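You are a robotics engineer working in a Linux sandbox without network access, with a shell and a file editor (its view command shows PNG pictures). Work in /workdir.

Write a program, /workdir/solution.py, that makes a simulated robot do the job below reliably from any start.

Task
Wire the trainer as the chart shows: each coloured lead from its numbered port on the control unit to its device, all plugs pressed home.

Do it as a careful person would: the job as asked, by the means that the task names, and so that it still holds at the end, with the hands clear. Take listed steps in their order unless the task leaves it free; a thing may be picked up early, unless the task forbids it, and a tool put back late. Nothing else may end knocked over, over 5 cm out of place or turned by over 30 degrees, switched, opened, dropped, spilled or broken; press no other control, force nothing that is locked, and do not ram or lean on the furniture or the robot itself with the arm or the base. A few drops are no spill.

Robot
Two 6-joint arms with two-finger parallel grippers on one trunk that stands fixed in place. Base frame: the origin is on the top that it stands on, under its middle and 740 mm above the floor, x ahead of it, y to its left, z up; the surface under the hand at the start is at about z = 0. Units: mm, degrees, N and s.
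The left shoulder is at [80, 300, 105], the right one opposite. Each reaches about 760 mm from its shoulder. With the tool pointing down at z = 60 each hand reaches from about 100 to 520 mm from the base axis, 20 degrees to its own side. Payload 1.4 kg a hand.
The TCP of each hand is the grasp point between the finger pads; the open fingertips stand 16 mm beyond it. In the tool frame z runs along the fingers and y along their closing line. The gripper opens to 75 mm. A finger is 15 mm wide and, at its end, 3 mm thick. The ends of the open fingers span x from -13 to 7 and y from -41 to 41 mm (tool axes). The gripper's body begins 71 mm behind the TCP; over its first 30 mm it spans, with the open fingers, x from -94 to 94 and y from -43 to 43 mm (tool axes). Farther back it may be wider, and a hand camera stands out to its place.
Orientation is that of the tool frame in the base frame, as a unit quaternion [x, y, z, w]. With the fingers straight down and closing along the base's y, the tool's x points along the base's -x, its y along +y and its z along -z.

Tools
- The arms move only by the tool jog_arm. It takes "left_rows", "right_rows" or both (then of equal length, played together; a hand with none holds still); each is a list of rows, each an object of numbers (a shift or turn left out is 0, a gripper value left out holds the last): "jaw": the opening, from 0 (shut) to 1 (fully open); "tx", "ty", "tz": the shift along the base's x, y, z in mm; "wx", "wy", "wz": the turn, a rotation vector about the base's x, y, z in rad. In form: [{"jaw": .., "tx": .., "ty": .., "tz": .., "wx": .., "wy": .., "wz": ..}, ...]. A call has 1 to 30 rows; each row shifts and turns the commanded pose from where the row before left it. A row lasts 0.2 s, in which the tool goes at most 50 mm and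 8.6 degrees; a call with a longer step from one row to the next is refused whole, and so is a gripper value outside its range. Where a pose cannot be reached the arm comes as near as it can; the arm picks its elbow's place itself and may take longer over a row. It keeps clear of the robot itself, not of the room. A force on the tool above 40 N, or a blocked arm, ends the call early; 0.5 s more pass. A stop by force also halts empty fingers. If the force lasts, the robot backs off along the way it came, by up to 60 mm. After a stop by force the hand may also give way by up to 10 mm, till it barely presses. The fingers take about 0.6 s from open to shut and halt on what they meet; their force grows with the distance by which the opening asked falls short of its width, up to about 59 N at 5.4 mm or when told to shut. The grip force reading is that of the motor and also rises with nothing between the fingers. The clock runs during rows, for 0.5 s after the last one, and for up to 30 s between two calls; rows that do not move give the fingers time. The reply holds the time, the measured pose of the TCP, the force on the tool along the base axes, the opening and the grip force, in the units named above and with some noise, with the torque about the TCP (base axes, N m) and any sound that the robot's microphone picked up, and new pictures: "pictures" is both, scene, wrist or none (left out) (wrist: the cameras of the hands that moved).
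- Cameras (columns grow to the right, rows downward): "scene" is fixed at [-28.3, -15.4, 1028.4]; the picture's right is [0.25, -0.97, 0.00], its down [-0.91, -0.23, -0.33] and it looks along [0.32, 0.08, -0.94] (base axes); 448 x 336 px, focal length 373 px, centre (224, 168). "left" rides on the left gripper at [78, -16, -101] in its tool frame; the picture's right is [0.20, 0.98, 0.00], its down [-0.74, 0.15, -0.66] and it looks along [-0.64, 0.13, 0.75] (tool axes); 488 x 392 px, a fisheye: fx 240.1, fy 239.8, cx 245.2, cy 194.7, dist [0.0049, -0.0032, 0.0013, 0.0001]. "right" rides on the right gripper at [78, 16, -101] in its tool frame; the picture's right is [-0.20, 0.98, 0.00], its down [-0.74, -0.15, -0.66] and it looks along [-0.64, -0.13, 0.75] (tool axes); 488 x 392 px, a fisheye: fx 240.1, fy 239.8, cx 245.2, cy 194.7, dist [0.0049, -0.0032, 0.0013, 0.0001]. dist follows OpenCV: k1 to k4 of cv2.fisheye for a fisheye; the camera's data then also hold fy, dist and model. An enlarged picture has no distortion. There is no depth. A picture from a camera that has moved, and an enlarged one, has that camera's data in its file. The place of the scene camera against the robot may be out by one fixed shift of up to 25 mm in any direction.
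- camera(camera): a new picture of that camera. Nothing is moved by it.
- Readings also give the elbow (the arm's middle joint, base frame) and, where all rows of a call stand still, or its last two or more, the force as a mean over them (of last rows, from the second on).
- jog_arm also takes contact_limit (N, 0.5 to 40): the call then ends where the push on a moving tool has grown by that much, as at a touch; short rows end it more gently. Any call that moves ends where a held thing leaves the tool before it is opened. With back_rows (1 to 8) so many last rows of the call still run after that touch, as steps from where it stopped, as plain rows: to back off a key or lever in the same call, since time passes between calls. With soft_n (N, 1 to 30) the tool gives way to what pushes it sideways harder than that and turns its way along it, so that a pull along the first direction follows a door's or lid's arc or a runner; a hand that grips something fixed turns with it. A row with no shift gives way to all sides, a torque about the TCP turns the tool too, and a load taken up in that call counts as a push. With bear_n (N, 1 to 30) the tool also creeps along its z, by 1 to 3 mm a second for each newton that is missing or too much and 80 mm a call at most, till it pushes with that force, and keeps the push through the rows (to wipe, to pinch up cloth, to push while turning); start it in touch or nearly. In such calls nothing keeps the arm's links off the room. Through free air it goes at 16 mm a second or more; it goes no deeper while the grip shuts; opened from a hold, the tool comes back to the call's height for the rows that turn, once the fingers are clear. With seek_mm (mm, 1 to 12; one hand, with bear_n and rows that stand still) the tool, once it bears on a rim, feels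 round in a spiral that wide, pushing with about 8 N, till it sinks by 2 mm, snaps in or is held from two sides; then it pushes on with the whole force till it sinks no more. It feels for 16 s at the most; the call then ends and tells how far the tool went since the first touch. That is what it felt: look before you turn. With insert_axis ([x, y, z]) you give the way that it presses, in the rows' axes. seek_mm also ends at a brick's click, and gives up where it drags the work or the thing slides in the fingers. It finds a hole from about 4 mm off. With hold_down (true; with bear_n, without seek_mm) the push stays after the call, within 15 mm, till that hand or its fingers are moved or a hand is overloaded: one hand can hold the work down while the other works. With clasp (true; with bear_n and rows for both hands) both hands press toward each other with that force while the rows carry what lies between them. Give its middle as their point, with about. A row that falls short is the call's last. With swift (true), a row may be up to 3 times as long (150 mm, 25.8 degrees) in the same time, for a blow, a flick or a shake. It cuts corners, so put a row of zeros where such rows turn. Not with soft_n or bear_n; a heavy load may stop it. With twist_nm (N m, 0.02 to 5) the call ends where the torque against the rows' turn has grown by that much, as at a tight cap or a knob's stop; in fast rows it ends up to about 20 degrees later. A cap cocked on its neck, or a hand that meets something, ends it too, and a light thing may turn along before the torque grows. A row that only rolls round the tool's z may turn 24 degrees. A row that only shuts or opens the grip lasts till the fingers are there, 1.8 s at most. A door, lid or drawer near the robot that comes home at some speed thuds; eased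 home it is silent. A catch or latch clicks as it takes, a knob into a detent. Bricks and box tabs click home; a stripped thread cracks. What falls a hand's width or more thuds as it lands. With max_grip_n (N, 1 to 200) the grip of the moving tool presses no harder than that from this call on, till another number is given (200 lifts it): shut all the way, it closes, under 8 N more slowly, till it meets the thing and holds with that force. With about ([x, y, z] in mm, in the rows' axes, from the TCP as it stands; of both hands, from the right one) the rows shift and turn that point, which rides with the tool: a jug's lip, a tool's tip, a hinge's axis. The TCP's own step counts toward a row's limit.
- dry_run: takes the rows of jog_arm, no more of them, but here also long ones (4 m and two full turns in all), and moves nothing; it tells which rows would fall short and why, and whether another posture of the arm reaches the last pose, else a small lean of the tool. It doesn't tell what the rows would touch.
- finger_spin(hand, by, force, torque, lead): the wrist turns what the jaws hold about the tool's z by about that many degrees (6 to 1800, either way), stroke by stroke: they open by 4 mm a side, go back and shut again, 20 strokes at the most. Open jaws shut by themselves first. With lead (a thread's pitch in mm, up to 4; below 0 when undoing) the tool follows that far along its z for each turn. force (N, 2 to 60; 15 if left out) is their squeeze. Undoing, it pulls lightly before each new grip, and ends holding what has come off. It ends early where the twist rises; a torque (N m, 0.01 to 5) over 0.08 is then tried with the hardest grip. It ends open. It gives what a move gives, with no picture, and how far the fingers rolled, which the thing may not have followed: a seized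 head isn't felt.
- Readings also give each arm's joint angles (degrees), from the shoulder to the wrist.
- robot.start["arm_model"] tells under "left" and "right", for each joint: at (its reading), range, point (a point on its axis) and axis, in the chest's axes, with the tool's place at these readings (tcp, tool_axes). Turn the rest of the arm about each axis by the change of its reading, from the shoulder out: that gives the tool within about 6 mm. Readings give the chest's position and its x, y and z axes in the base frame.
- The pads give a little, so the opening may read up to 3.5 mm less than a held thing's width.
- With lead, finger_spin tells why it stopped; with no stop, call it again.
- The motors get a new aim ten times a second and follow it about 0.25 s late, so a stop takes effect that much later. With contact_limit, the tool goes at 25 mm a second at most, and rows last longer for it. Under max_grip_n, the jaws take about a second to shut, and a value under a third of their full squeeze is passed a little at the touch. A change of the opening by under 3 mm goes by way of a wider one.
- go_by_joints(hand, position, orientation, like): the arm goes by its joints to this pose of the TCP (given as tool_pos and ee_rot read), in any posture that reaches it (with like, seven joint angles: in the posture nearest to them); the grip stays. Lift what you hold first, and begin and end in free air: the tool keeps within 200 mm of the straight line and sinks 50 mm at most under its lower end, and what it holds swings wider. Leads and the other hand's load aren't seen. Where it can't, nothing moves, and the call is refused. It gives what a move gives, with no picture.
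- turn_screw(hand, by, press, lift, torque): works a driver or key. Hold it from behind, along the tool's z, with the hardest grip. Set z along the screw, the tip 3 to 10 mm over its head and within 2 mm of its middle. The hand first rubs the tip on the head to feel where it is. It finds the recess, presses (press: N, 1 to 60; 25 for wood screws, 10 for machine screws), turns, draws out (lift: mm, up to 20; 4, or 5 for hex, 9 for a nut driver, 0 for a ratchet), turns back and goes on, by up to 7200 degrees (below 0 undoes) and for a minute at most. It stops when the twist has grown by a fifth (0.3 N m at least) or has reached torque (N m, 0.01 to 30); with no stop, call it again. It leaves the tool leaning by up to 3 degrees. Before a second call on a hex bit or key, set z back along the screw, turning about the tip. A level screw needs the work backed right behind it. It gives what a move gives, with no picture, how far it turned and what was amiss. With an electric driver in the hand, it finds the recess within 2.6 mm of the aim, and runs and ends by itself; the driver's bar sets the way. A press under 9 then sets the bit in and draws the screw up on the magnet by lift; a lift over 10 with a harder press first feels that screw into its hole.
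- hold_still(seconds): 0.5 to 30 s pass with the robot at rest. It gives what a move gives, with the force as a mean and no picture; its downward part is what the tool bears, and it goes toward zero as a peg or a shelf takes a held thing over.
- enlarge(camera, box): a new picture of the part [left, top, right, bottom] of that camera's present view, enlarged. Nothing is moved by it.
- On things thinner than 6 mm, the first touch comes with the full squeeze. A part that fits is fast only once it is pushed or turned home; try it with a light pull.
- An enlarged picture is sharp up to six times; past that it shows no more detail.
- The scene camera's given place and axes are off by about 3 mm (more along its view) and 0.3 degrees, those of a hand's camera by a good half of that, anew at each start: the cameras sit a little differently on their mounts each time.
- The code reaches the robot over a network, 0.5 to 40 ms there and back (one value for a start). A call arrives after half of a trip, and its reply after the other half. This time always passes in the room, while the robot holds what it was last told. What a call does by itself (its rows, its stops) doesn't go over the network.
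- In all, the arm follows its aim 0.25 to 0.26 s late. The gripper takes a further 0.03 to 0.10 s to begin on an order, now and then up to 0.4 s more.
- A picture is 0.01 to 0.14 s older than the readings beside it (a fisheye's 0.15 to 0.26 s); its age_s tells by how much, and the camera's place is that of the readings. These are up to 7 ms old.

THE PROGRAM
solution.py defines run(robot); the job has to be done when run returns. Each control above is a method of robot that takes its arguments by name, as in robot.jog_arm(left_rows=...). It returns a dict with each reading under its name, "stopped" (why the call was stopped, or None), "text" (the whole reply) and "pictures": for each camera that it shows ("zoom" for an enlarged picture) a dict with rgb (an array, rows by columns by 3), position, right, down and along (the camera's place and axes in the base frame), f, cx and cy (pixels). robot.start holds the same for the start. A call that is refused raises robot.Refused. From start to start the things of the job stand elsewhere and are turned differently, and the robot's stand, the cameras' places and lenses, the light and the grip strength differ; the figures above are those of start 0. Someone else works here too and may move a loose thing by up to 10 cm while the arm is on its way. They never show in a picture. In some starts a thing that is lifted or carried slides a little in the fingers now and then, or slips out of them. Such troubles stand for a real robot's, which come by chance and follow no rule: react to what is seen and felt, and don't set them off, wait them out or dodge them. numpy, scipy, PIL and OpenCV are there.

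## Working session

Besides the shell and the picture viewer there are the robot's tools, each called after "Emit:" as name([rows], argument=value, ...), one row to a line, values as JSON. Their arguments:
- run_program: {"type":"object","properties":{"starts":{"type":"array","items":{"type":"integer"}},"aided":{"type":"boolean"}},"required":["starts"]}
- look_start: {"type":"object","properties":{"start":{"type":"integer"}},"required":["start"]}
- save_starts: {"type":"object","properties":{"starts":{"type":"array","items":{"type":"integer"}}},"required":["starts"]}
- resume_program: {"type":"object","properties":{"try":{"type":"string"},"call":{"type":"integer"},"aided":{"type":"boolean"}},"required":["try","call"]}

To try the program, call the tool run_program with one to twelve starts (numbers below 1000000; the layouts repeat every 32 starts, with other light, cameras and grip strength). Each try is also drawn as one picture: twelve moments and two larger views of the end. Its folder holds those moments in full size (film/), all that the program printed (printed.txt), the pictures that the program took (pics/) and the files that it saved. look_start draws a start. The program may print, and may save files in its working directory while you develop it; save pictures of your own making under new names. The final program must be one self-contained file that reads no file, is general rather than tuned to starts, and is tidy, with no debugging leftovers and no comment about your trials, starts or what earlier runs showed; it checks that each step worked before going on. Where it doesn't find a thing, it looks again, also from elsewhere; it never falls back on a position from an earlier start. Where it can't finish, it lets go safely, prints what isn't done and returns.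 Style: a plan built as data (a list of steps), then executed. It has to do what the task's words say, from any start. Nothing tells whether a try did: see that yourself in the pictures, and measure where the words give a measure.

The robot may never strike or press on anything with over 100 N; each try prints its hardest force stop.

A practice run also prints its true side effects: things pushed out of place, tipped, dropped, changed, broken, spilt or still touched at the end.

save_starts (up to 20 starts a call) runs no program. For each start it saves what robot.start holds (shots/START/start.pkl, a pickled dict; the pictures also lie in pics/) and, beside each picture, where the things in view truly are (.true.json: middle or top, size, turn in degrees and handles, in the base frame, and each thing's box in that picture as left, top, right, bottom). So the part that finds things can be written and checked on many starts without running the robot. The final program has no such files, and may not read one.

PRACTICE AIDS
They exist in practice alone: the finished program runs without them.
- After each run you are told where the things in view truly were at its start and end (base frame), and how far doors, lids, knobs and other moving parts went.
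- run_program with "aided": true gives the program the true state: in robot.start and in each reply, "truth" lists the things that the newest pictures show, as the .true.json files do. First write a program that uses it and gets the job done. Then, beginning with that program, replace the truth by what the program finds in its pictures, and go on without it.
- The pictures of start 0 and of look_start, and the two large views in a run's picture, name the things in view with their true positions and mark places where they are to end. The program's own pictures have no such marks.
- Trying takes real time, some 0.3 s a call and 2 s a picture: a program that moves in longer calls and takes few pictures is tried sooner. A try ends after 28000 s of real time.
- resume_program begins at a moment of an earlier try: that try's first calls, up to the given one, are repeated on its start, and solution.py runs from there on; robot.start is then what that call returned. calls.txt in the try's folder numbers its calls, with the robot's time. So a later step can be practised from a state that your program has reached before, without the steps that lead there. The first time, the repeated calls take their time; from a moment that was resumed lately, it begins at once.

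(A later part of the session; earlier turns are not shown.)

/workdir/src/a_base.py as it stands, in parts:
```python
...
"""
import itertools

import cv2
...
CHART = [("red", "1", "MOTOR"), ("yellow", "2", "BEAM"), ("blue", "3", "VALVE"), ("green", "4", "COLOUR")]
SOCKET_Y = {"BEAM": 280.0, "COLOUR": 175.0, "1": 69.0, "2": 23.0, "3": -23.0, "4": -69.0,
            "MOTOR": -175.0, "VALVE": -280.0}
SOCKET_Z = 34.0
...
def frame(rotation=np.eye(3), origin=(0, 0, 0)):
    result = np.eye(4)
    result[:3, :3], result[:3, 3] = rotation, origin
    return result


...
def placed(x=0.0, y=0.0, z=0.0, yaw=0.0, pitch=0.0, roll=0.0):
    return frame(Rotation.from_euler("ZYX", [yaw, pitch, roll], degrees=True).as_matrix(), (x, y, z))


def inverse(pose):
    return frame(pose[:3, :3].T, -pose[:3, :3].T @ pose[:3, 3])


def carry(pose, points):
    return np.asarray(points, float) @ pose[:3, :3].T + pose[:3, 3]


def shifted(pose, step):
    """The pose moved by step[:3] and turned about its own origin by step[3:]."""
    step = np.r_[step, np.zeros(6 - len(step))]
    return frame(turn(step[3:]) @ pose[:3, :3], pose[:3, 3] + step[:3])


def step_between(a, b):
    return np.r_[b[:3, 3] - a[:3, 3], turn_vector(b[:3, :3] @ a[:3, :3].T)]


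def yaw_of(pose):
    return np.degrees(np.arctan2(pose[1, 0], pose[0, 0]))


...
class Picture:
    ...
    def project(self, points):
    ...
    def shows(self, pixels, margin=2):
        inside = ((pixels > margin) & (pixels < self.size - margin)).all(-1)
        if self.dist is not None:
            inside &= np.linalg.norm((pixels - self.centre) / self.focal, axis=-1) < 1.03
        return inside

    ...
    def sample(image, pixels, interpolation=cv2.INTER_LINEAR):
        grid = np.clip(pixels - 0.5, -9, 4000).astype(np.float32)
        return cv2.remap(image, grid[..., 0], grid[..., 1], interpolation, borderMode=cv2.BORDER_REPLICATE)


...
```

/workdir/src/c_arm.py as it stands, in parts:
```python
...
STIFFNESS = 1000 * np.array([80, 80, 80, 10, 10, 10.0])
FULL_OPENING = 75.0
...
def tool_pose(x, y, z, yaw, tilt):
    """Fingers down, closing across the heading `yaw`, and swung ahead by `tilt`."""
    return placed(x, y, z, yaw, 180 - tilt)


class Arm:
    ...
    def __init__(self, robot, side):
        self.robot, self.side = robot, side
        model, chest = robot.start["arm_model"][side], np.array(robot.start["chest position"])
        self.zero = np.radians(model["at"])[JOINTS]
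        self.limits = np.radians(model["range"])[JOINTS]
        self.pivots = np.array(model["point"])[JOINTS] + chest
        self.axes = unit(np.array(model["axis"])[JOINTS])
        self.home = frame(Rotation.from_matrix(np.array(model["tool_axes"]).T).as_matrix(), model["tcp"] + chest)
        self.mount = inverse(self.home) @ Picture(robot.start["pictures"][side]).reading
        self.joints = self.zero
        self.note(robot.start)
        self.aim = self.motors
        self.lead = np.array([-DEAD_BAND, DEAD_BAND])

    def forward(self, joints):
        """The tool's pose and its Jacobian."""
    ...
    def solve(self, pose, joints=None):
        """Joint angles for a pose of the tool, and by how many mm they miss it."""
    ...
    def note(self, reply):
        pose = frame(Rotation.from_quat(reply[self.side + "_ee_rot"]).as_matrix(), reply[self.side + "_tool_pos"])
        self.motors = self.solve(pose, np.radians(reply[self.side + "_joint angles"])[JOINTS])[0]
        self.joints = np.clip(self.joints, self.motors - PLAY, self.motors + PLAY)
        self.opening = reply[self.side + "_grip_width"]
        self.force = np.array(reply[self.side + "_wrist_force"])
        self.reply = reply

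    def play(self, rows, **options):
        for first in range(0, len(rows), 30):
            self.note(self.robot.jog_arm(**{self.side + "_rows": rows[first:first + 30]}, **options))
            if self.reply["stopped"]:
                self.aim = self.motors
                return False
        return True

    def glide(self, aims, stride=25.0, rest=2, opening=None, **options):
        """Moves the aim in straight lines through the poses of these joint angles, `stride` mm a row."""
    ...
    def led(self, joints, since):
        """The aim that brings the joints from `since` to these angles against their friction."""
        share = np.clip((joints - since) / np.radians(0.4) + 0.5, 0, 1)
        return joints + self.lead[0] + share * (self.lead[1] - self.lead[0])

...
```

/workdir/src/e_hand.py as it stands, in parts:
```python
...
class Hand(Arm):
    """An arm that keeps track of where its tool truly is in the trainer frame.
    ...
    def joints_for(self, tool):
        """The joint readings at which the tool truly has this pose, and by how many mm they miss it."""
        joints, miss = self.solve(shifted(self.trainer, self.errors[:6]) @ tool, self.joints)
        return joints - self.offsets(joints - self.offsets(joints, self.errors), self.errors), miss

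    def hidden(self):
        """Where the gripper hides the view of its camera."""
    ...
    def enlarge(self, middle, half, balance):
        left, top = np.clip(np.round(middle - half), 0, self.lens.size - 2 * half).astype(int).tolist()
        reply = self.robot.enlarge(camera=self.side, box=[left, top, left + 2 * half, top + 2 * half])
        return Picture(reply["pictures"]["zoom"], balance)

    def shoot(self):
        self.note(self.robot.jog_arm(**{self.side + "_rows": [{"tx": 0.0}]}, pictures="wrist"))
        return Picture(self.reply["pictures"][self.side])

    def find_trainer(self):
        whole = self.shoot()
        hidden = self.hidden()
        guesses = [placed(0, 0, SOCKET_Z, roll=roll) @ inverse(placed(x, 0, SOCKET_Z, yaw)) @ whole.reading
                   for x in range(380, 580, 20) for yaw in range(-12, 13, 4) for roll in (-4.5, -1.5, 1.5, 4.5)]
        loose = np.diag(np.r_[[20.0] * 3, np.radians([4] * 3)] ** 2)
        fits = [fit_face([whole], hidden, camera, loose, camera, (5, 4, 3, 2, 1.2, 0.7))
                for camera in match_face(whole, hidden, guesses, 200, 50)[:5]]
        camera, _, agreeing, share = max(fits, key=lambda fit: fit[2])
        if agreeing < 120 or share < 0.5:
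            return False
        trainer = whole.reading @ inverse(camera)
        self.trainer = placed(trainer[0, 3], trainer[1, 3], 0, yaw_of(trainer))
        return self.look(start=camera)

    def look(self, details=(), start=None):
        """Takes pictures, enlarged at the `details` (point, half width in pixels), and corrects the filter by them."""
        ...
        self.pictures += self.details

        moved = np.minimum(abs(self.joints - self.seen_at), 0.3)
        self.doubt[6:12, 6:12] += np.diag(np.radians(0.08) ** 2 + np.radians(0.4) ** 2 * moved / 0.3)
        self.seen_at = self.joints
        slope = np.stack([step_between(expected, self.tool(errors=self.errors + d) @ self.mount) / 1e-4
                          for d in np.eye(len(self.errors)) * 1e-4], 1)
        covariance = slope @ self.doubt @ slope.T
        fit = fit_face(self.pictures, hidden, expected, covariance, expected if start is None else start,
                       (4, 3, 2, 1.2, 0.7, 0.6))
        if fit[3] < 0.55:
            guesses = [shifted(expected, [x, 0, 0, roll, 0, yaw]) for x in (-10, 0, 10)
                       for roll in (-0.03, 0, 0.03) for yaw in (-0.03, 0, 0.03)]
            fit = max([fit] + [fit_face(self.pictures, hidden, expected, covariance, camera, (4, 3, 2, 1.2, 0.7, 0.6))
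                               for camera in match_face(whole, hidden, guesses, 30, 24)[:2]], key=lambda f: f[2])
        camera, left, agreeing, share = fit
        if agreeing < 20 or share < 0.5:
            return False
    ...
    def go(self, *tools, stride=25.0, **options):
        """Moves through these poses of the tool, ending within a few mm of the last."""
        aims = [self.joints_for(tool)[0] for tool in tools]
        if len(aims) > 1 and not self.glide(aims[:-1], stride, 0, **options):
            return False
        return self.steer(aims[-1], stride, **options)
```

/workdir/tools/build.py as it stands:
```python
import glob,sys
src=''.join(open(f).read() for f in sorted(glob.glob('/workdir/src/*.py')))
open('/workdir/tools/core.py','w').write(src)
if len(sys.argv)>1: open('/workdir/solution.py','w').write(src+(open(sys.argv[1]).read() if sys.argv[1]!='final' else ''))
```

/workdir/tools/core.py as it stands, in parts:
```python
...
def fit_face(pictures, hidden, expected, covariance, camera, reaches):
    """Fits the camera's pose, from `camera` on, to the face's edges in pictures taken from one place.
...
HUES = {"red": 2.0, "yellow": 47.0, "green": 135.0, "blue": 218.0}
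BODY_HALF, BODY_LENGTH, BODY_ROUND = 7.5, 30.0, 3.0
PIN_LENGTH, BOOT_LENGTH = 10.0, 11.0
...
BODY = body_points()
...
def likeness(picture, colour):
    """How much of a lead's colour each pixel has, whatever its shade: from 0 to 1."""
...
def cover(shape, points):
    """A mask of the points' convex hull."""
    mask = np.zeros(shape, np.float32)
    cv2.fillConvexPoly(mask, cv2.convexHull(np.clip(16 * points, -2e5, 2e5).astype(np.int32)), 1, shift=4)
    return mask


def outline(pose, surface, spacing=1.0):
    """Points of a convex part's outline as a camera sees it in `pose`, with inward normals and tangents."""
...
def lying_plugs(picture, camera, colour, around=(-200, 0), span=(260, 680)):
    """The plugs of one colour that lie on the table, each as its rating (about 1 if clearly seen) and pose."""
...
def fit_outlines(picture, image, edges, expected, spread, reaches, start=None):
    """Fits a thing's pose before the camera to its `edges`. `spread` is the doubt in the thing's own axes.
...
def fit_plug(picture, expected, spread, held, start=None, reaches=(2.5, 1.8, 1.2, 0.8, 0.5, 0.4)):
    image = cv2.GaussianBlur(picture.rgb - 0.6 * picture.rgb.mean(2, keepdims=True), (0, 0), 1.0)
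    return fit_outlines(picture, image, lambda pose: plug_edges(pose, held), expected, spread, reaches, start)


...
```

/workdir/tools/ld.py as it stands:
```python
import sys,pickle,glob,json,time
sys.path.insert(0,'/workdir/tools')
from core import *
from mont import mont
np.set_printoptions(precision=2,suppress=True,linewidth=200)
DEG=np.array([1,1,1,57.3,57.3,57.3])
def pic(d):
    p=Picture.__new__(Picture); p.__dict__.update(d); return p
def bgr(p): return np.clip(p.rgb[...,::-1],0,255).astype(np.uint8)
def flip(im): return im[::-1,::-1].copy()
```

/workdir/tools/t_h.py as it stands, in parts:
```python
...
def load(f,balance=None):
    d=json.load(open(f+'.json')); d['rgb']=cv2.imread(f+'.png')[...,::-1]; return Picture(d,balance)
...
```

View /workdir/view/a.png

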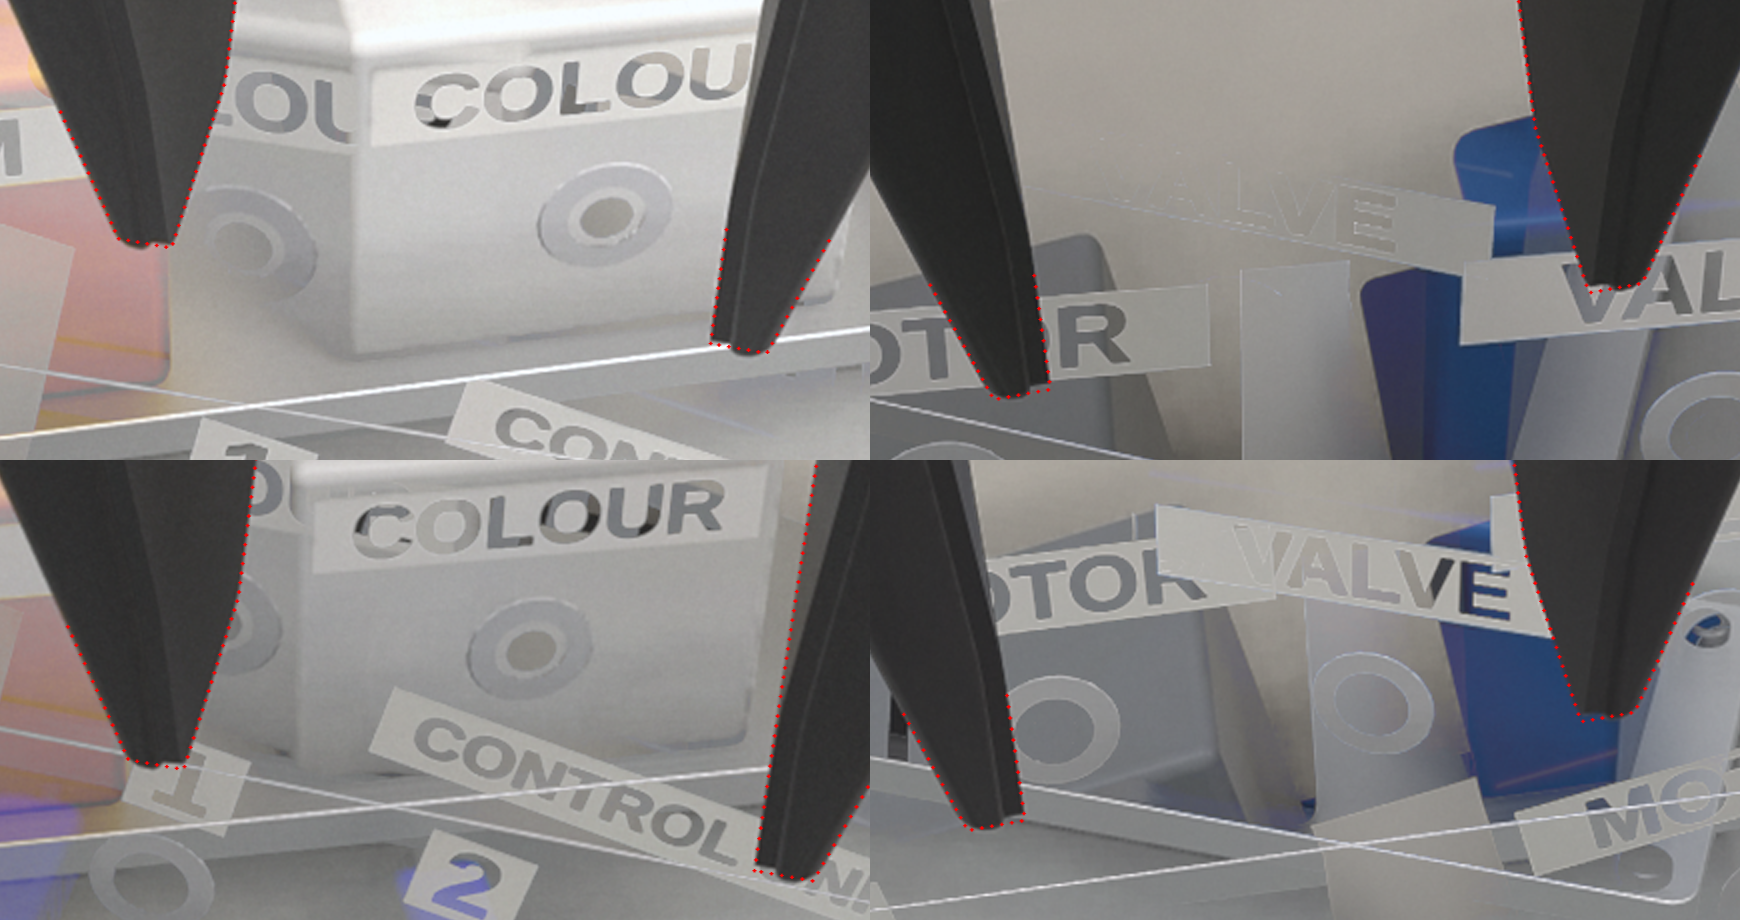

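```bash
cd /workdir
python3 - <<'E'
s=open('src/a_base.py').read()
s=s.replace("import itertools\n","import collections\nimport functools\nimport itertools\n")
open('src/a_base.py','w').write(s)
s=open('src/e_hand.py').read()
s=s.replace('''-75)]
''','''-75)]
FINGER_END = np.array([(5.5, 0.1, 16), (-5.3, 0.1, 16), (5.5, 3, 16), (-5.3, 2.5, 16),
                       (5.5, 0.1, 0), (-19.8, 0.1, 0), (5.5, 5.9, 0), (-19.8, 4.5, 0)])
''',1)
s=s.replace('''    def find_trainer(self):''','''    def centre_camera(self):
        """Corrects the camera's place on the gripper by where it sees the fingertips against the table."""
        def edges(pose):
            fingers = [outline(pose, (FINGER_END + (0, self.opening / 2, 0)) * (1, side, 1), 0.5) for side in (-1, 1)]
            points, normals, tangents = map(np.vstack, zip(*fingers))
            return [part[points[:, 2] > 5] for part in (points, normals, tangents)]
        whole = self.shoot()
        picture = self.enlarge(whole.project(carry(inverse(self.mount), (0, 0, 12))), 42, whole.balance)
        dark = -cv2.GaussianBlur(np.minimum(picture.rgb.max(2), 120), (0, 0), 1.0)
        fits = [fit_outlines(picture, dark, edges, inverse(self.mount), [2, 2, 2, 0.3, 0.3, 0.3],
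                             (5, 4, 2.5, 1.5, 1, 0.7), inverse(self.mount) @ placed(y=y)) for y in (-3, 0, 3)]
        seen, share = max(fits, key=lambda fit: fit[1])
        if share > 0.7:
            self.mount = inverse(seen)
        return share > 0.7

    def find_trainer(self):''')
s=s.replace('''        fit = fit_face(self.pictures, hidden, expected, covariance, expected if start is None else start,
                       (4, 3, 2, 1.2, 0.7, 0.6))''','''        fit = fit_face(self.pictures, hidden, expected, covariance, expected if start is None else start,
                       (4, 3, 2, 1.2, 0.7, 0.6))''')
open('src/e_hand.py','w').write(s)
s=open('src/c_arm.py').read()
s=s.replace('''        self.force = np.array(reply[self.side + "_wrist_force"])
''','')
s=s.replace('''        self.joints = self.zero
''','''        self.joints, self.heard_pop = self.zero, False
''')
s=s.replace('''        self.reply = reply
''','''        self.heard_pop |= "pop" in str(reply.get("heard"))
        self.reply = reply
''')
open('src/c_arm.py','w').write(s)
E
cat > src/f_work.py <<'E'


# ---------------------------------------------------------------- handling plugs

TIP = np.array([BODY_LENGTH / 2 + PIN_LENGTH, 0, 0])
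HOME_DEPTH, LEAST_DEPTH = 9.6, 8.6
WORK_OPENING, HOVER = 28.0, 36.0
CARRY_X, CARRY_Z = -130.0, 150.0
JOINT_MARGINS = np.radians([(5, 5), (5, 5), (5, 25), (5, 5), (5, 5), (5, 5)])
TRAINER_BOXES = [(-8, 335, 10), (0, 100, 92), (0, 322, 71), (10, 322, 118), (100, 335, 400)]
GRIPPER_EDGES = np.array([(x, side * (WORK_OPENING / 2 + 3 + 0.3 * (16 - z)), z) for z in range(16, -72, -3)
                          for x in (0.98 * z - 21, 6) for side in (-1, 0, 1)]
                         + list(itertools.product((-94, 100), (-43, 43), (-71, -101))))

Hold = collections.namedtuple("Hold", "along tilt yaw")
HOLDS = [Hold(along, tilt, yaw) for along in (0, -42) for tilt, yaw in ((35, 0), (0, 0), (35, 180), (0, 180))]
WORK_HOLD = HOLDS[0]


class Trouble(Exception):
    """A step has not worked. The message tells what was seen or felt."""


def grip(hold):
    """The tool's pose in the frame of the plug whose body or cable it holds."""
    ahead, height = (6, 9) if hold.along else (13, 13.5)
    return placed(hold.along, yaw=hold.yaw) @ tool_pose(-ahead * hold.tilt / WORK_HOLD.tilt, 0, height, 0, hold.tilt)


def in_socket(socket, depth=HOME_DEPTH):
    """The pose of a plug whose pin is this deep in a socket."""
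    return placed(depth - TIP[0], SOCKET_Y[socket], SOCKET_Z)


def raised(pose, height):
    return shifted(pose, [0, 0, height])


def apart(a, b):
    return np.linalg.norm(a[:2, 3] - b[:2, 3])


def room_for(tool):
    """How far the gripper stays from the trainer in this pose."""
    x, y, z = carry(tool, GRIPPER_EDGES).T
    return min(np.max([front - x, abs(y) - half, z - top], 0).min() for front, half, top in TRAINER_BOXES)


class Worker(Hand):
    """A hand that finds, takes, lays down and plugs in plugs. `held` is a held plug's pose in the tool's frame."""

    held = hold = None

    def can_reach(self, tool):
        joints, miss = self.joints_for(tool)
        return miss < 1 and (np.c_[joints - self.limits[:, 0], self.limits[:, 1] - joints] > JOINT_MARGINS).all()

    @functools.lru_cache(maxsize=None)
    def can_take(self, x, y, yaw, hold=WORK_HOLD):
        tool = placed(x, y, BODY_HALF, yaw) @ grip(hold)
        return room_for(tool) > 2 and self.can_reach(tool)

    @functools.lru_cache(maxsize=None)
    def can_plug_in(self, socket):
        return self.can_reach(in_socket(socket, HOME_DEPTH + 10) @ grip(WORK_HOLD))

    def view_from(self, viewpoint):
        """Goes to a pose of the base frame that is given for the left hand and mirrored for the right."""
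        x, y, z, yaw, tilt = viewpoint
        side = 1 if self.side == "left" else -1
        joints = self.solve(tool_pose(x, side * y, z, side * yaw, tilt))[0]
        if abs(joints - self.aim).max() > 1e-3:
            self.glide([joints], 35.0, 2, WORK_OPENING)

    def move(self, *tools, **options):
        if not self.go(*tools, **options):
            raise Trouble(f"the {self.side} arm was stopped: {self.reply['stopped']}")

    def bring(self, *plugs, **options):
        """Moves the held plug through these poses."""
        self.move(*[plug @ inverse(self.held) for plug in plugs], **options)

    def set_jaws(self, opening):
        self.play([{"jaw": opening / FULL_OPENING}, {"tx": 0.0}])

    def camera(self):
        return self.tool() @ self.mount

    def close_up(self, pose):
        """An enlarged picture of the place of a plug."""
        point = (inverse(self.camera()) @ pose)[:3, 3]
        half = int(np.clip(8500 / np.linalg.norm(point), 42, 80))
        return self.enlarge(self.lens.project(point), half, self.pictures[0].balance)

    def make_out(self, picture, colour, guess):
        """The plug that lies near `guess` in an enlarged picture: its pose, and how well it is seen."""
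        camera = self.camera()
        found = [pose for rating, pose in lying_plugs(picture, camera, colour, guess[:2, 3], (80, 80)) if rating > 0.55]
        if not found:
            return guess, 0
        lying = min(found, key=lambda pose: apart(pose, guess))
        seen, share = fit_plug(picture, inverse(camera) @ lying, [3, 3, 1, 1, 1, 6], False)
        if share < 0.85:
            sight = lying[:3, 3] - camera[:3, 3]
            fits = [fit_plug(picture, inverse(camera) @ shifted(lying, sight * height / sight[2]) @ placed(yaw=yaw),
                             [4, 4, 3, 8, 8, 8], False) for height in (0, 5, 12) for yaw in (0, 180)]
            seen, share = max([(seen, share + 0.06)] + fits, key=lambda fit: fit[1])
        pose = camera @ seen
        return placed(*pose[:2, 3], max(pose[2, 3], BODY_HALF), yaw_of(pose)), share

    def depth_in(self, socket, colour):
        """How deep a plug of this colour is seen to sit in a socket, or None."""
        picture, back = self.close_up(in_socket(socket)), inverse(self.camera())
        fits = [fit_plug(picture, back @ in_socket(socket, depth), [2, 0.7, 0.7, 4, 3, 3], False)
                for depth in (HOME_DEPTH, 6, 2)]
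        seen, share = max(fits, key=lambda fit: fit[1])
        body = cover(picture.grey.shape, picture.project(carry(seen, BODY))) > 0
        if share > 0.45 and likeness(picture, colour)[body].mean() > 0.4:
            return carry(self.camera() @ seen, TIP)[0]
        return None

    def others_in_the_way(self, colour, plug, hold):
        """Whether another lead lies where the fingers would close on it or round it."""
        picture = self.close_up(plug @ placed(hold.along))
        foreign = np.max([likeness(picture, other) for other in HUES if other != colour], 0) > 0.5
        heights = (-5.5,) if hold.along else (-5.5, BODY_HALF + 2)
        back = inverse(self.camera()) @ plug @ placed(hold.along, yaw=hold.yaw)
        for z in heights:
            corners = list(itertools.product((-12, 3), (-13, 13) if z < 0 else (-9, 9), (z,)))
            zone = cover(foreign.shape, picture.project(carry(back, corners))) > 0
            if zone.any() and foreign[zone].mean() > 0.04:
                return True
        return False

    def see_held(self):
        """Measures how the plug sits in the fingers, and gives its pose."""
        if self.opening < 10:
            self.held = None
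            raise Trouble("the plug is no longer in the fingers")
        self.look()
        picture = self.enlarge(self.lens.project((inverse(self.mount) @ self.held)[:3, 3]), 42, self.pictures[0].balance)
        expected, spread = inverse(self.mount) @ self.held, [3, 1, 3, 1.5, 6, 1.5]
        seen, share = fit_plug(picture, expected, spread, True, reaches=(0.9, 0.7, 0.5, 0.4))
        if share < 0.8:
            fits = [fit_plug(picture, expected @ placed(x, 0, z), spread, True) for x in (-5, 0, 5) for z in (-3, 0, 3)]
            seen, share = max([(seen, share + 0.05)] + fits, key=lambda fit: fit[1])
        if share < 0.55:
            raise Trouble("the plug cannot be made out in the fingers")
        self.held = self.mount @ seen
        return self.tool() @ self.held

    def get_over(self, colour, plug, hold):
        """Hovers over a lying plug, and gives its pose as seen from there."""
        for _ in range(3):
            self.move(raised(plug @ grip(hold), HOVER), stride=35.0, opening=WORK_OPENING)
            self.look()
            plug, share = self.make_out(self.close_up(plug), colour, plug)
            if share < 0.4:
                raise Trouble(f"the {colour} plug is not where it was seen")
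            miss = step_between(self.tool(), raised(plug @ grip(hold), HOVER))
            if np.linalg.norm(miss[:2]) < 9 and abs(miss[5]) < np.radians(10):
                return plug
            if room_for(plug @ grip(hold)) < 0 or self.joints_for(plug @ grip(hold))[1] > 1:
                break
        raise Trouble(f"the hand does not get over the {colour} plug")

    def grasp(self, plug, hold):
        self.move(plug @ grip(hold), stride=10.0)
        self.set_jaws(0)
        reached = inverse(self.tool()) @ plug
        self.held, self.hold = frame(inverse(grip(hold))[:3, :3], reached[:3, 3] * (1, 0, 1)), hold
        least, most = (1, 7) if hold.along else (12.5, 15.3)
        if not least < self.opening < most:
            width = self.opening
            self.let_go()
            raise Trouble(f"the fingers shut on {width:.1f} mm, which is not the lead alone")

    def lift(self):
        """Draws the held plug backward, out from under whatever lies on its front."""
        plug = self.tool() @ self.held
        away = shifted(plug, [min(0, -25 * plug[0, 0]), -25 * plug[1, 0], 30])
        self.bring(raised(plug, 6), away, stride=14.0)
        if not self.hold.along:
            self.see_held()

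    def carry_to(self, target):
        """Lifts the lead over the others and lowers it behind the target, so that it is drawn and not swept."""
        start = self.tool() @ self.held
        top = min(CARRY_Z, 50 + apart(start, target))
        tops = [placed(min(pose[0, 3] - 20, CARRY_X), pose[1, 3], top, yaw_of(pose)) for pose in (start, target)]
        for a, b in itertools.pairwise([start, *tops, raised(tops[1], min(0, 70 - top)), target]):
            step = step_between(a, b)
            count = int(np.linalg.norm(step[:3]) / 95) + 1
            for part in range(1, count + 1):
                self.bring(shifted(a, step * part / count), stride=32.0)
                if np.linalg.norm(step_between(self.tool(), self.tool(self.aim))[:3]) > 28:
                    raise Trouble("the lead is caught and holds the hand back")
                if self.opening < (0.7 if self.hold.along else 10):
                    self.held = None
                    raise Trouble("the lead has slipped out of the fingers")

    def let_go(self):
        self.glide([self.joints], 12.0, 0)
        self.set_jaws(WORK_OPENING)
        self.held = None
        self.go(raised(self.tool() @ placed(z=-12), 8), raised(self.tool() @ placed(z=-30), 25), stride=14.0)

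    def lay(self, spot):
        self.carry_to(raised(spot, 25))
        self.look()
        self.bring(spot, stride=10.0)
        self.let_go()

    def leaning(self, joints, force):
        """The aim at which the arm, held at these joint angles, pushes the plug ahead with this force."""
        pose, slope = self.forward(joints)
        plug = pose @ self.held
        push = force * plug[:3, 0]
        return joints + slope.T @ np.r_[push, np.cross(carry(plug, TIP) - pose[:3, 3], push)] / STIFFNESS

    def tip_at(self, socket):
        """How deep the held plug's tip is in a socket, and how far off its middle."""
        tip = carry(self.see_held(), TIP) - (0, SOCKET_Y[socket], SOCKET_Z)
        return tip[0], np.linalg.norm(tip[1:])

    def start_pin(self, socket):
        """Carries the held plug to a socket and sets its pin into the mouth."""
        self.carry_to(in_socket(socket, -28))
        self.see_held()
        for _ in range(10):
            if room_for(in_socket(socket) @ inverse(self.held)) < 0.5:
                raise Trouble("the plug sits too far back in the fingers")
            self.bring(in_socket(socket, -14), stride=10.0)
            self.bring(in_socket(socket, -2), stride=6.0)
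            if self.tip_at(socket)[1] > 1.9:
                continue
            joints = self.joints_for(in_socket(socket, 3) @ inverse(self.held))[0]
            self.glide([self.led(joints, self.joints)], 3.0, 1)
            self.glide([self.leaning(self.aim, 4)], 6.0, 2)
            depth, off = self.tip_at(socket)
            if depth > 1.0 and off < 1.3:
                return
        raise Trouble(f"the pin does not find socket {socket}")

    def press_home(self, socket):
        for force in (22, 27, 32):
            plug = self.tool() @ self.held
            joints = self.joints_for(plug @ placed(HOME_DEPTH - carry(plug, TIP)[0]) @ inverse(self.held))[0]
            self.glide([self.leaning(joints, force)] * 4 + [joints], 35.0, 1)
            depth, off = self.tip_at(socket)
            if depth > LEAST_DEPTH and off < 2:
                return self.let_go()
            if depth < 1 or off > 2:
                break
        raise Trouble(f"the plug does not go home in socket {socket}")
E
cat > src/g_plan.py <<'E'


# ---------------------------------------------------------------- planning

# The two ends of a lead follow each other, the left one first, so `end ^ 1` is the other end.
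ENDS = [(colour, socket) for colour, *sockets in CHART for socket in sorted(sockets, key=SOCKET_Y.get, reverse=True)]
HOME_PLACES = np.array([(HOME_DEPTH - TIP[0], SOCKET_Y[socket], 0) for _, socket in ENDS])
SPOTS = np.array([(x, y, 0.0) for x in range(-210, -60, 35) for y in range(-300, 301, 30)])
CABLE_LENGTH, DRAG_FROM, TAUT_AT = 380.0, 230.0, 300.0
FORESEEN = 0.55

# `places` holds x, y and heading of each plug; `cables` the points of each lead with how sure they are.
Layout = collections.namedtuple("Layout", "places loose cables")
Step = collections.namedtuple("Step", "action hand end hold target outcome")


def cable_course(a, b):
    """Where leads are expected to lie between plugs at the places a and b, as x, y and sureness."""
    ways = [-np.c_[np.cos(np.radians(end[:, 2])), np.sin(np.radians(end[:, 2]))] for end in (a, b)]
    boots = [end[:, :2] + 26 * way for end, way in zip((a, b), ways)]
    slack = 0.6 * np.sqrt(np.maximum(CABLE_LENGTH ** 2 - ((boots[0] - boots[1]) ** 2).sum(1, keepdims=True), 0))
    t = np.linspace(0, 1, 24)[:, None, None]
    curve = ((1 - t) ** 3 * boots[0] + 3 * (1 - t) ** 2 * t * (boots[0] + slack * ways[0])
             + 3 * (1 - t) * t ** 2 * (boots[1] + slack * ways[1]) + t ** 3 * boots[1])
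    points = np.concatenate([a[None, :, :2], curve, b[None, :, :2]]).swapaxes(0, 1)
    return np.dstack([points, np.full(points.shape[:2], FORESEEN)])


def crowding(places, cable):
    """How much a lead is in the way of fingers that take plugs at these places: from 0 to 1."""
    gaps = np.linalg.norm(places[..., None, :2] - cable[..., None, :, :2], axis=-1) * cable[..., None, :, 2]
    return np.clip((24 - gaps.min(-1, initial=99)) / 11, 0, 1)


def crowded(layout, end, places):
    return sum(crowding(places, cable) for lead, cable in enumerate(layout.cables) if lead != end // 2)


def strain(left, right):
    """The cost of having a lead's plugs so far apart that one is dragged, or so close that the lead curls."""
    spread = np.linalg.norm(left[..., :2] - right[..., :2], axis=-1)
    return (np.maximum(spread - DRAG_FROM, 0) / 130) ** 2 + (np.maximum(65 - left[..., 1] + right[..., 1], 0) / 55) ** 2


class Planner:
    """A beam search for the order of moves that wires all leads without laying one over a loose plug."""

    def __init__(self, hands, layout, setbacks):
        self.hands, self.layout, self.setbacks = hands, layout, setbacks

    def moves_needed(self, end, places):
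        """About how many moves take a plug from each of these places to its socket."""
        counts = []
        for x, y, yaw in (np.round(places / (35, 30, 20)) * (35, 30, 20)).tolist():
            takers = [hand for hand in self.hands if all(hand.can_take(x - 10, y, yaw + off) for off in (-20, 20))]
            counts.append(1 if any(hand.can_plug_in(ENDS[end][1]) for hand in takers) else 2 if takers else 3)
        return np.array(counts)

    def choices(self, layout, end):
        """The ways to move a plug: hand, hold, cost and the places that it can be brought to."""
        x, y, yaw = place = layout.places[end]
        as_seen = (place == self.layout.places[end]).all()
        found = False
        for hold, hand in itertools.product(HOLDS if as_seen else [WORK_HOLD], self.hands):
            if hold != WORK_HOLD and found:
                break
            if as_seen:
                able = hand.can_take(round(x), round(y), round(yaw), hold)
            else:
                able = all(hand.can_take(round(x / 35) * 35 - 10, round(y / 30) * 30, round(yaw / 20) * 20 + off)
                           for off in (-20, 20))
            if not able:
                continue
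            pinch = carry(placed(x, y, 0, yaw), [(hold.along, 0, 0)])
            cost = 1 + 0.3 * (hold != WORK_HOLD) + 3 * crowded(layout, end, pinch)[0]
            cost += as_seen * self.setbacks[end, hand.side, hold.along]
            found |= hold == WORK_HOLD and (cost < 2.5 or not as_seen)
            if hold == WORK_HOLD:
                targets = [spot for spot in SPOTS.tolist() if hand.can_take(*spot)]
                targets += [HOME_PLACES[end]] * bool(hand.can_plug_in(ENDS[end][1]))
            else:
                def tool_yaw(heading):
                    return (heading + hold.yaw + 180) % 360 - 180
                near = SPOTS[np.linalg.norm(SPOTS[:, :2] - place[:2], axis=1) < 130, :2].tolist()
                targets = [(*spot, heading) for heading in ((-100, 100) if hold.yaw else (0,)) for spot in near
                           if abs(tool_yaw(heading) - tool_yaw(yaw)) < 150 and hand.can_take(*spot, heading, hold)]
            if targets:
                yield hand, hold, cost, np.array(targets, float)

    def outcomes(self, layout, end, targets):
        """For each target of a plug: where all plugs then lie, its lead's course, and what the move costs."""
        other, left = end ^ 1, end & ~1
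        places = np.repeat(layout.places[None], len(targets), 0)
        places[:, end] = targets
        cost = strain(places[:, left], places[:, left + 1])
        cost += np.linalg.norm(targets[:, :2] - layout.places[end, :2], axis=1) / 3000
        lowered = np.c_[np.minimum(targets[:, 0] - 20, CARRY_X), targets[:, 1]]
        span = layout.places[other, :2] - lowered
        length = np.linalg.norm(span, axis=1) + 1e-6
        if layout.loose[other]:
            places[:, other, :2] -= span * np.maximum(1 - DRAG_FROM / length, 0)[:, None]
            turned = np.clip((length - 150) / 100, 0, 1)
            places[:, other, 2] += turned * (45 * np.sign(span[:, 1]) - places[:, other, 2])
        else:
            cost = np.where((targets == HOME_PLACES[end]).all(1), 0, cost + 9 * (length > TAUT_AT))
        return places, cable_course(places[:, end], places[:, other]), cost

    def outlook(self, layout, end, places, courses):
        """About what is left to pay after each of these outcomes."""
        loose = layout.loose & (places != HOME_PLACES).any(2)
        foreign = np.arange(len(ENDS)) // 2 != end // 2
        left = 3 * crowding(places, courses) * foreign
        for plug in np.flatnonzero(layout.loose):
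            where = places[:1, plug] if foreign[plug] else places[:, plug]
            left[:, plug] += self.moves_needed(plug, where)
            left[:, plug] += 3 * sum(crowding(where, cable) for lead, cable in enumerate(layout.cables)
                                     if lead not in (plug // 2, end // 2))
        pending = np.minimum(strain(HOME_PLACES[0::2], places[:, 1::2]), strain(places[:, 0::2], HOME_PLACES[1::2]))
        return (left * loose).sum(1) + (np.minimum(pending, 1.3) * loose[:, 0::2] * loose[:, 1::2]).sum(1)

    def plan(self, width=14):
        beam, best = [(0.0, 0.0, self.layout, [])], (np.inf, [])
        for _ in range(2 * len(ENDS)):
            grown = {}
            for _, paid, layout, steps in beam:
                for end in np.flatnonzero(layout.loose):
                    for hand, hold, price, targets in self.choices(layout, end):
                        places, courses, costs = self.outcomes(layout, end, targets)
                        costs += paid + price
                        scores = costs + self.outlook(layout, end, places, courses)
                        for k in {*scores.argsort()[:2], len(targets) - 1}:
                            home = (targets[k] == HOME_PLACES[end]).all()
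                            cables = [courses[k] if lead == end // 2 else old for lead, old in enumerate(layout.cables)]
                            after = Layout(places[k], layout.loose & ~(home & (np.arange(len(ENDS)) == end)), cables)
                            step = Step("plug in" if home else "lay down", hand, end, hold, targets[k], after)
                            key = np.round(places[k, :, :2] / 50).tobytes()
                            if scores[k] < grown.get(key, (np.inf,))[0]:
                                grown[key] = (scores[k], costs[k], after, steps + [step])
            beam = sorted(grown.values(), key=lambda node: node[0])[:width]
            for score, _, layout, steps in beam:
                best = min(best, (score + 20 * layout.loose.sum(), steps), key=lambda entry: entry[0])
            beam = [node for node in beam if node[0] < best[0] and node[2].loose.any()]
        return best[1]
E
cat > src/h_run.py <<'E'


# ---------------------------------------------------------------- the job

# Poses of the left tool in the base frame: x, y, z, heading and tilt.
REST = (240, 290, 230, -25, 12)
VIEWPOINTS = [(270, 150, 220, 0, 20), REST, (220, 150, 250, 0, 0), (300, 330, 220, 5, 10), (200, 220, 200, -20, -15)]
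TABLE_VIEWS = [(230, 300, 170, 0, -10), (230, 200, 170, 0, -10), (230, 380, 170, 30, -10)]
TABLE_GRID = np.stack(np.meshgrid(np.arange(-400, -10, 2.0), np.arange(-470, 470, 2.0), [2.0]), -1)[:, :, 0]
MOST_PLANS = 40


class Bench:
    """What is known of the leads, and the steps that change it."""

    def __init__(self, robot):
        self.hands = [Worker(robot, side) for side in ("left", "right")]
        self.depths = {}
        self.plugs = {}
        self.layout = None
        self.setbacks = collections.Counter()

    def find_trainer(self):
        for hand in self.hands:
            for viewpoint in TABLE_VIEWS:
                hand.view_from(viewpoint)
                if hand.centre_camera():
                    break
            for viewpoint in VIEWPOINTS:
                hand.view_from(viewpoint)
                if hand.find_trainer():
                    break
            else:
                raise Trouble(f"the {hand.side} camera does not find the trainer")
            hand.view_from(REST)

    def unplugged(self, colour):
        return [end for end, (its, _) in enumerate(ENDS) if its == colour and end not in self.depths]

    def sight_plugs(self, hands, colour, found):
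        """Adds the loose plugs of one colour that these hands see to `found`, each with how well it is seen."""
        sightings = [(rating - apart(pose, hand.camera()) / 2500, pose, hand) for hand in hands for rating, pose
                     in lying_plugs(hand.pictures[0], hand.camera(), colour, span=(260, 520)) if pose[0, 3] < -14]
        known = [self.plugs[end] for end in self.unplugged(colour) if end in self.plugs]
        for rating, pose, hand in sorted(sightings, key=lambda sighting: -sighting[0]):
            if rating < 0.3 or sum(share > 0.8 for _, share in found) >= len(self.unplugged(colour)):
                break
            if any(apart(pose, other) < 14 and share > 0.8 for other, share in found):
                continue
            same = [old for old in known if apart(old, pose) < 4 and abs(old[:3, 0] @ pose[:3, 0]) > 0.96]
            pose, share = (same[0], 0.85) if same and rating > 0.65 else hand.make_out(hand.close_up(pose), colour, pose)
            twins = [other for other in found if apart(pose, other[0]) < 14]
            if share > max([0.45] + [its for _, its in twins]) and pose[0, 3] < -12 and pose[2, 3] < 27:
                found[:] = [other for other in found if apart(pose, other[0]) >= 14] + [(pose, share)]

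    def sight_cables(self, hands):
        """The points of the table that each lead covers, as the nearest camera sees them."""
        nearest, tints = np.full(TABLE_GRID.shape[:2], np.inf), np.zeros((len(CHART),) + TABLE_GRID.shape[:2])
        for hand in hands:
            picture, points = hand.pictures[0], carry(inverse(hand.camera()), TABLE_GRID)
            pixels, distance = picture.project(points), np.linalg.norm(points, axis=2)
            better = picture.shows(pixels) & (picture.sample(hand.hidden(), pixels) == 0) & (distance < nearest)
            nearest[better] = distance[better]
            tints[:, better] = [picture.sample(likeness(picture, colour), pixels)[better] for colour, *_ in CHART]
        cells = [np.unique(np.round(TABLE_GRID[tint > 0.4, :2] / 5), axis=0) * 5 for tint in tints]
        return [np.c_[points, np.ones(len(points))] for points in cells]

    def survey(self):
        """Finds the loose plugs and the cables, from more viewpoints while a plug is missing."""
        found, cables = {colour: [] for colour in HUES}, []
        for viewpoint in [REST] + [other for other in VIEWPOINTS if other != REST]:
            missing = [colour for colour in HUES if sum(share > 0.65 for _, share in found[colour]) < len(self.unplugged(colour))]
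            if not missing:
                break
            for hand in self.hands:
                hand.view_from(viewpoint)
            hands = [hand for hand in self.hands if hand.look()]
            cables = cables or hands and self.sight_cables(hands)
            for colour in missing:
                self.sight_plugs(hands, colour, found[colour])
        self.rest()
        before, self.plugs = self.plugs, {}
        for colour in HUES:
            ends = self.unplugged(colour)
            poses = [pose for pose, _ in sorted(found[colour], key=lambda entry: -entry[1])[:len(ends)]]
            self.plugs.update(zip(ends, sorted(poses, key=lambda pose: -pose[1, 3])))
        for end, side, along in list(self.setbacks):
            if end not in self.plugs or end not in before or apart(before[end], self.plugs[end]) > 30:
                del self.setbacks[end, side, along]
        places, cables = HOME_PLACES.copy(), cables or [np.zeros((0, 3))] * len(CHART)
        for end, pose in self.plugs.items():
            places[end] = *pose[:2, 3], yaw_of(pose)
        for end in self.depths:
            overhang = [(x, HOME_PLACES[end, 1], FORESEEN) for x in range(-85, 0, 15)]
            cables[end // 2] = np.vstack([cables[end // 2], overhang])
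        self.layout = Layout(places, np.isin(np.arange(len(ENDS)), list(self.plugs)), cables)

    def rest(self):
        for hand in self.hands:
            hand.view_from(REST)

    def nearest_hand(self, socket):
        return max(self.hands, key=lambda hand: -abs(carry(hand.trainer, (0, SOCKET_Y[socket], 0))[1] - hand.pivots[0, 1]))

    def inspect(self):
        """Measures how deep each plug sits that was plugged in, and forgets those that have come out."""
        for height, aside in ((115, 0), (150, 45)):
            unsure = [end for end in self.depths if aside == 0 or (self.depths[end] or 0) < LEAST_DEPTH]
            for y, group in itertools.groupby(sorted(unsure, key=lambda end: HOME_PLACES[end, 1]),
                                              key=lambda end: 228 * round(HOME_PLACES[end, 1] / 228)):
                group = list(group)
                hand = self.nearest_hand(ENDS[group[0]][1])
                for other in self.hands:
                    if other is not hand:
                        other.view_from(REST)
                hand.go(tool_pose(-110, y + aside, height, 0, 40), stride=35.0)
                hand.look()
                for end in group:
                    self.depths[end] = hand.depth_in(ENDS[end][1], ENDS[end][0])
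        self.depths = {end: depth for end, depth in self.depths.items() if depth is not None}
        for hand in self.hands:
            hand.heard_pop = False
        self.rest()

    def make_plan(self):
        pressing = [Step("press home", self.nearest_hand(ENDS[end][1]), end, WORK_HOLD, HOME_PLACES[end], self.layout)
                    for end, depth in self.depths.items() if depth < LEAST_DEPTH]
        return pressing + Planner(self.hands, self.layout, self.setbacks).plan()

    def press_again(self, step):
        hand, socket = step.hand, ENDS[step.end][1]
        plug = in_socket(socket, self.depths[step.end])
        hand.move(raised(plug @ grip(step.hold), HOVER), stride=35.0)
        hand.look()
        hand.grasp(plug, step.hold)
        try:
            hand.see_held()
            hand.press_home(socket)
        finally:
            if hand.held is not None:
                hand.let_go()
        self.depths[step.end] = HOME_DEPTH

    def move_plug(self, step):
        hand, (colour, socket) = step.hand, ENDS[step.end]
        plug = hand.get_over(colour, self.plugs[step.end], step.hold)
        if hand.others_in_the_way(colour, plug, step.hold) and self.setbacks[step.end, hand.side, step.hold.along] < 4:
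            for other in self.hands:
                self.setbacks[step.end, other.side, step.hold.along] += 2
            raise Trouble(f"another lead lies in the way of the {colour} plug")
        hand.grasp(plug, step.hold)
        try:
            hand.lift()
            if step.action == "lay down":
                hand.lay(placed(*step.target[:2], BODY_HALF, step.target[2]))
            else:
                hand.start_pin(socket)
                hand.press_home(socket)
                self.depths[step.end] = HOME_DEPTH
        except Trouble:
            if hand.held is not None:
                self.put_back(hand, plug)
            raise

    @staticmethod
    def put_back(hand, plug):
        """Lays a held plug where it was taken from, and lets go whatever happens."""
        now = hand.tool() @ hand.held
        clear = shifted(now, [min(0, -60 - now[0, 3]), 0, 0])
        height = max(now[2, 3], min(CARRY_Z, apart(now, plug)))
        way = [clear, raised(clear, height - now[2, 3]), raised(plug @ placed(-25), height - plug[2, 3]), raised(plug, 20)]
        if hand.go(*[pose @ inverse(hand.held) for pose in way]):
            hand.go(raised(plug, 2) @ inverse(hand.held), stride=10.0)
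        hand.let_go()

    def as_foreseen(self, done, coming):
        """Whether the table looks as the plan expected after one step, so that the coming one still suits it."""
        ahead = np.array([self.layout.places[coming.end], coming.target])[:1 + (coming.action == "lay down")]
        return ((self.layout.loose == done.outcome.loose).all() and coming.hold == WORK_HOLD
                and (abs(self.layout.places - done.outcome.places) < (20, 20, 20)).all()
                and coming.hand.can_take(*ahead[0].round()) and crowded(self.layout, coming.end, ahead).max() < 0.05)

    def execute(self, plan):
        """Carries out a plan's steps in turn, till one fails or the leads lie otherwise than it expected."""
        actions = {"plug in": self.move_plug, "lay down": self.move_plug, "press home": self.press_again}
        for step, coming in itertools.zip_longest(plan, plan[1:]):
            try:
                actions[step.action](step)
            except Trouble as trouble:
                print(f"Trying anew: {trouble}.")
                self.setbacks[step.end, step.hand.side, step.hold.along] += 1
                coming = None
            self.rest()
            if any(hand.heard_pop for hand in self.hands) or len(self.depths) == len(ENDS):
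                self.inspect()
            self.survey()
            if coming is None or not self.as_foreseen(step, coming):
                return

    def undone(self):
        return [f"{colour} lead in socket {socket}" for end, (colour, socket) in enumerate(ENDS)
                if self.depths.get(end, 0) < LEAST_DEPTH]


def run(robot):
    bench = Bench(robot)
    try:
        bench.find_trainer()
        bench.survey()
        for _ in range(MOST_PLANS):
            plan = bench.make_plan()
            if not plan:
                break
            bench.execute(plan)
    except (Trouble, robot.Refused) as trouble:
        print(f"Stopped: {trouble}")
        for hand in bench.hands:
            if hand.held is not None:
                hand.let_go()
    bench.rest()
    print("Not done: " + ", ".join(bench.undone()) if bench.undone() else "All leads are wired as the chart shows.")
E
python3 tools/build.py; cat > tools/t_plan.py <<'E'
from ld import *
TR=pickle.load(open('/workdir/view/trainer.pkl','rb'))
def setup(s):
    class R: start=pickle.load(open(f'/workdir/shots/{s}/start.pkl','rb'))
    hands=[Worker(R,k) for k in ('left','right')]; x0,y0,_=TR[s]; x0=444 if x0<470 else 494
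    for h in hands: h.trainer=placed(x0,y0)
    t=json.load(open(f'/workdir/shots/{s}/pics/000_scene.true.json'))['things']
    for k in ('left','right'): t+=json.load(open(f'/workdir/shots/{s}/pics/000_{k}.true.json'))['things']
    P=[]
    for c,_,_ in CHART:
        v=sorted({(min(a['centre'][0]-x0,-35),a['centre'][1]-y0,(a['yaw']+180)%180-90) for a in t if a['name']==c+' plug'},key=lambda p:-p[1])
        if len(v)!=2: return None,None
        P+=v
    P=np.array(P); C=cable_course(P[0::2],P[1::2]); C[...,2]=1
    return hands,Layout(P,np.ones(8,bool),list(C))
if __name__=='__main__':
  for s in map(int,sys.argv[1:]):
    hands,L=setup(s)
    if L is None: print(s,'missing'); continue
    t=time.time(); plan=Planner(hands,L,collections.Counter()).plan(); t1=time.time()-t
    t=time.time(); plan=Planner(hands,L,collections.Counter()).plan()
    print(s,round(hands[0].trainer[1,3]),len(plan),plan[-1].outcome.loose.sum(),round(t1),round(time.time()-t),' '.join(f"{p.hand.side[0].upper()}:{ENDS[p.end][0][0]}"+(ENDS[p.end][1][:2] if p.action=='plug in' else f"{'lr'[p.end%2]}({p.target[0]:.0f},{p.target[1]:.0f})")+('' if p.hold==WORK_HOLD else str(tuple(p.hold))) for p in plan))
E
cd tools; timeout 500 python3 t_plan.py 0 1 2 5 9; python3 - <<'E'
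import sys; sys.path.insert(0,'/workdir/tools')
from t_plan import *
h=setup(0)[0][0]
for p in [(200,300),(420,300),(420,0),(420,-100)]: print(p,np.degrees(h.solve(tool_pose(*p,45,0,35))[0]))
E
```

```text
0 40 16 0 9 4 L:br(-70,-60) L:r1 R:yl(-175,-180) L:b3 L:gl(-105,120) L:rMO R:br(-105,-240) L:g4 L:gCO R:yr(-105,-300) L:yl(-70,-120) R:yr(-175,-180) L:yl(-210,60) L:y2 L:yBE R:bVA
1 -56 16 0 10 4 L:r1 R:rMO L:g4 L:gCO L:br(-175,180) R:yl(-210,-90) R:yr(-70,-240) L:yl(-70,120) L:y2 L:yl(-105,240) L:br(-70,120) L:yBE L:bl(-210,180) L:br(-210,-60) R:b3 R:bVA
2 38 13 0 8 3 L:g4 L:rr(-140,-120) L:br(-210,90) L:gCO L:r1 L:yl(-210,-150) R:rMO L:br(-70,-120) L:b3 R:bVA L:yl(-70,120) L:y2 L:yBE
5 -98 13 0 8 4 R:rMO R:r1 R:yl(-105,0) R:gl(-140,90) R:yr(-70,-60) L:yl(-210,180) L:y2 R:br(-70,-60) R:b3 R:bVA R:g4 L:gCO L:yBE
9 108 7 3 15 5 L:gCO L:g4 L:br(-105,210)(-42, 0, 0) L:r1 L:yl(-70,120) L:y2 L:rMO
(200, 300) [ -0.04 -61.25 157.08  49.18  89.98  -0.02]
(420, 300) [ -0.01   1.67 125.98  17.37  90.    -0.  ]
(420, 0) [ 44.93  28.95  89.4   35.29 113.9   39.26]
(420, -100) [ 53.06  49.09  55.47  52.64 117.29  47.46]
```

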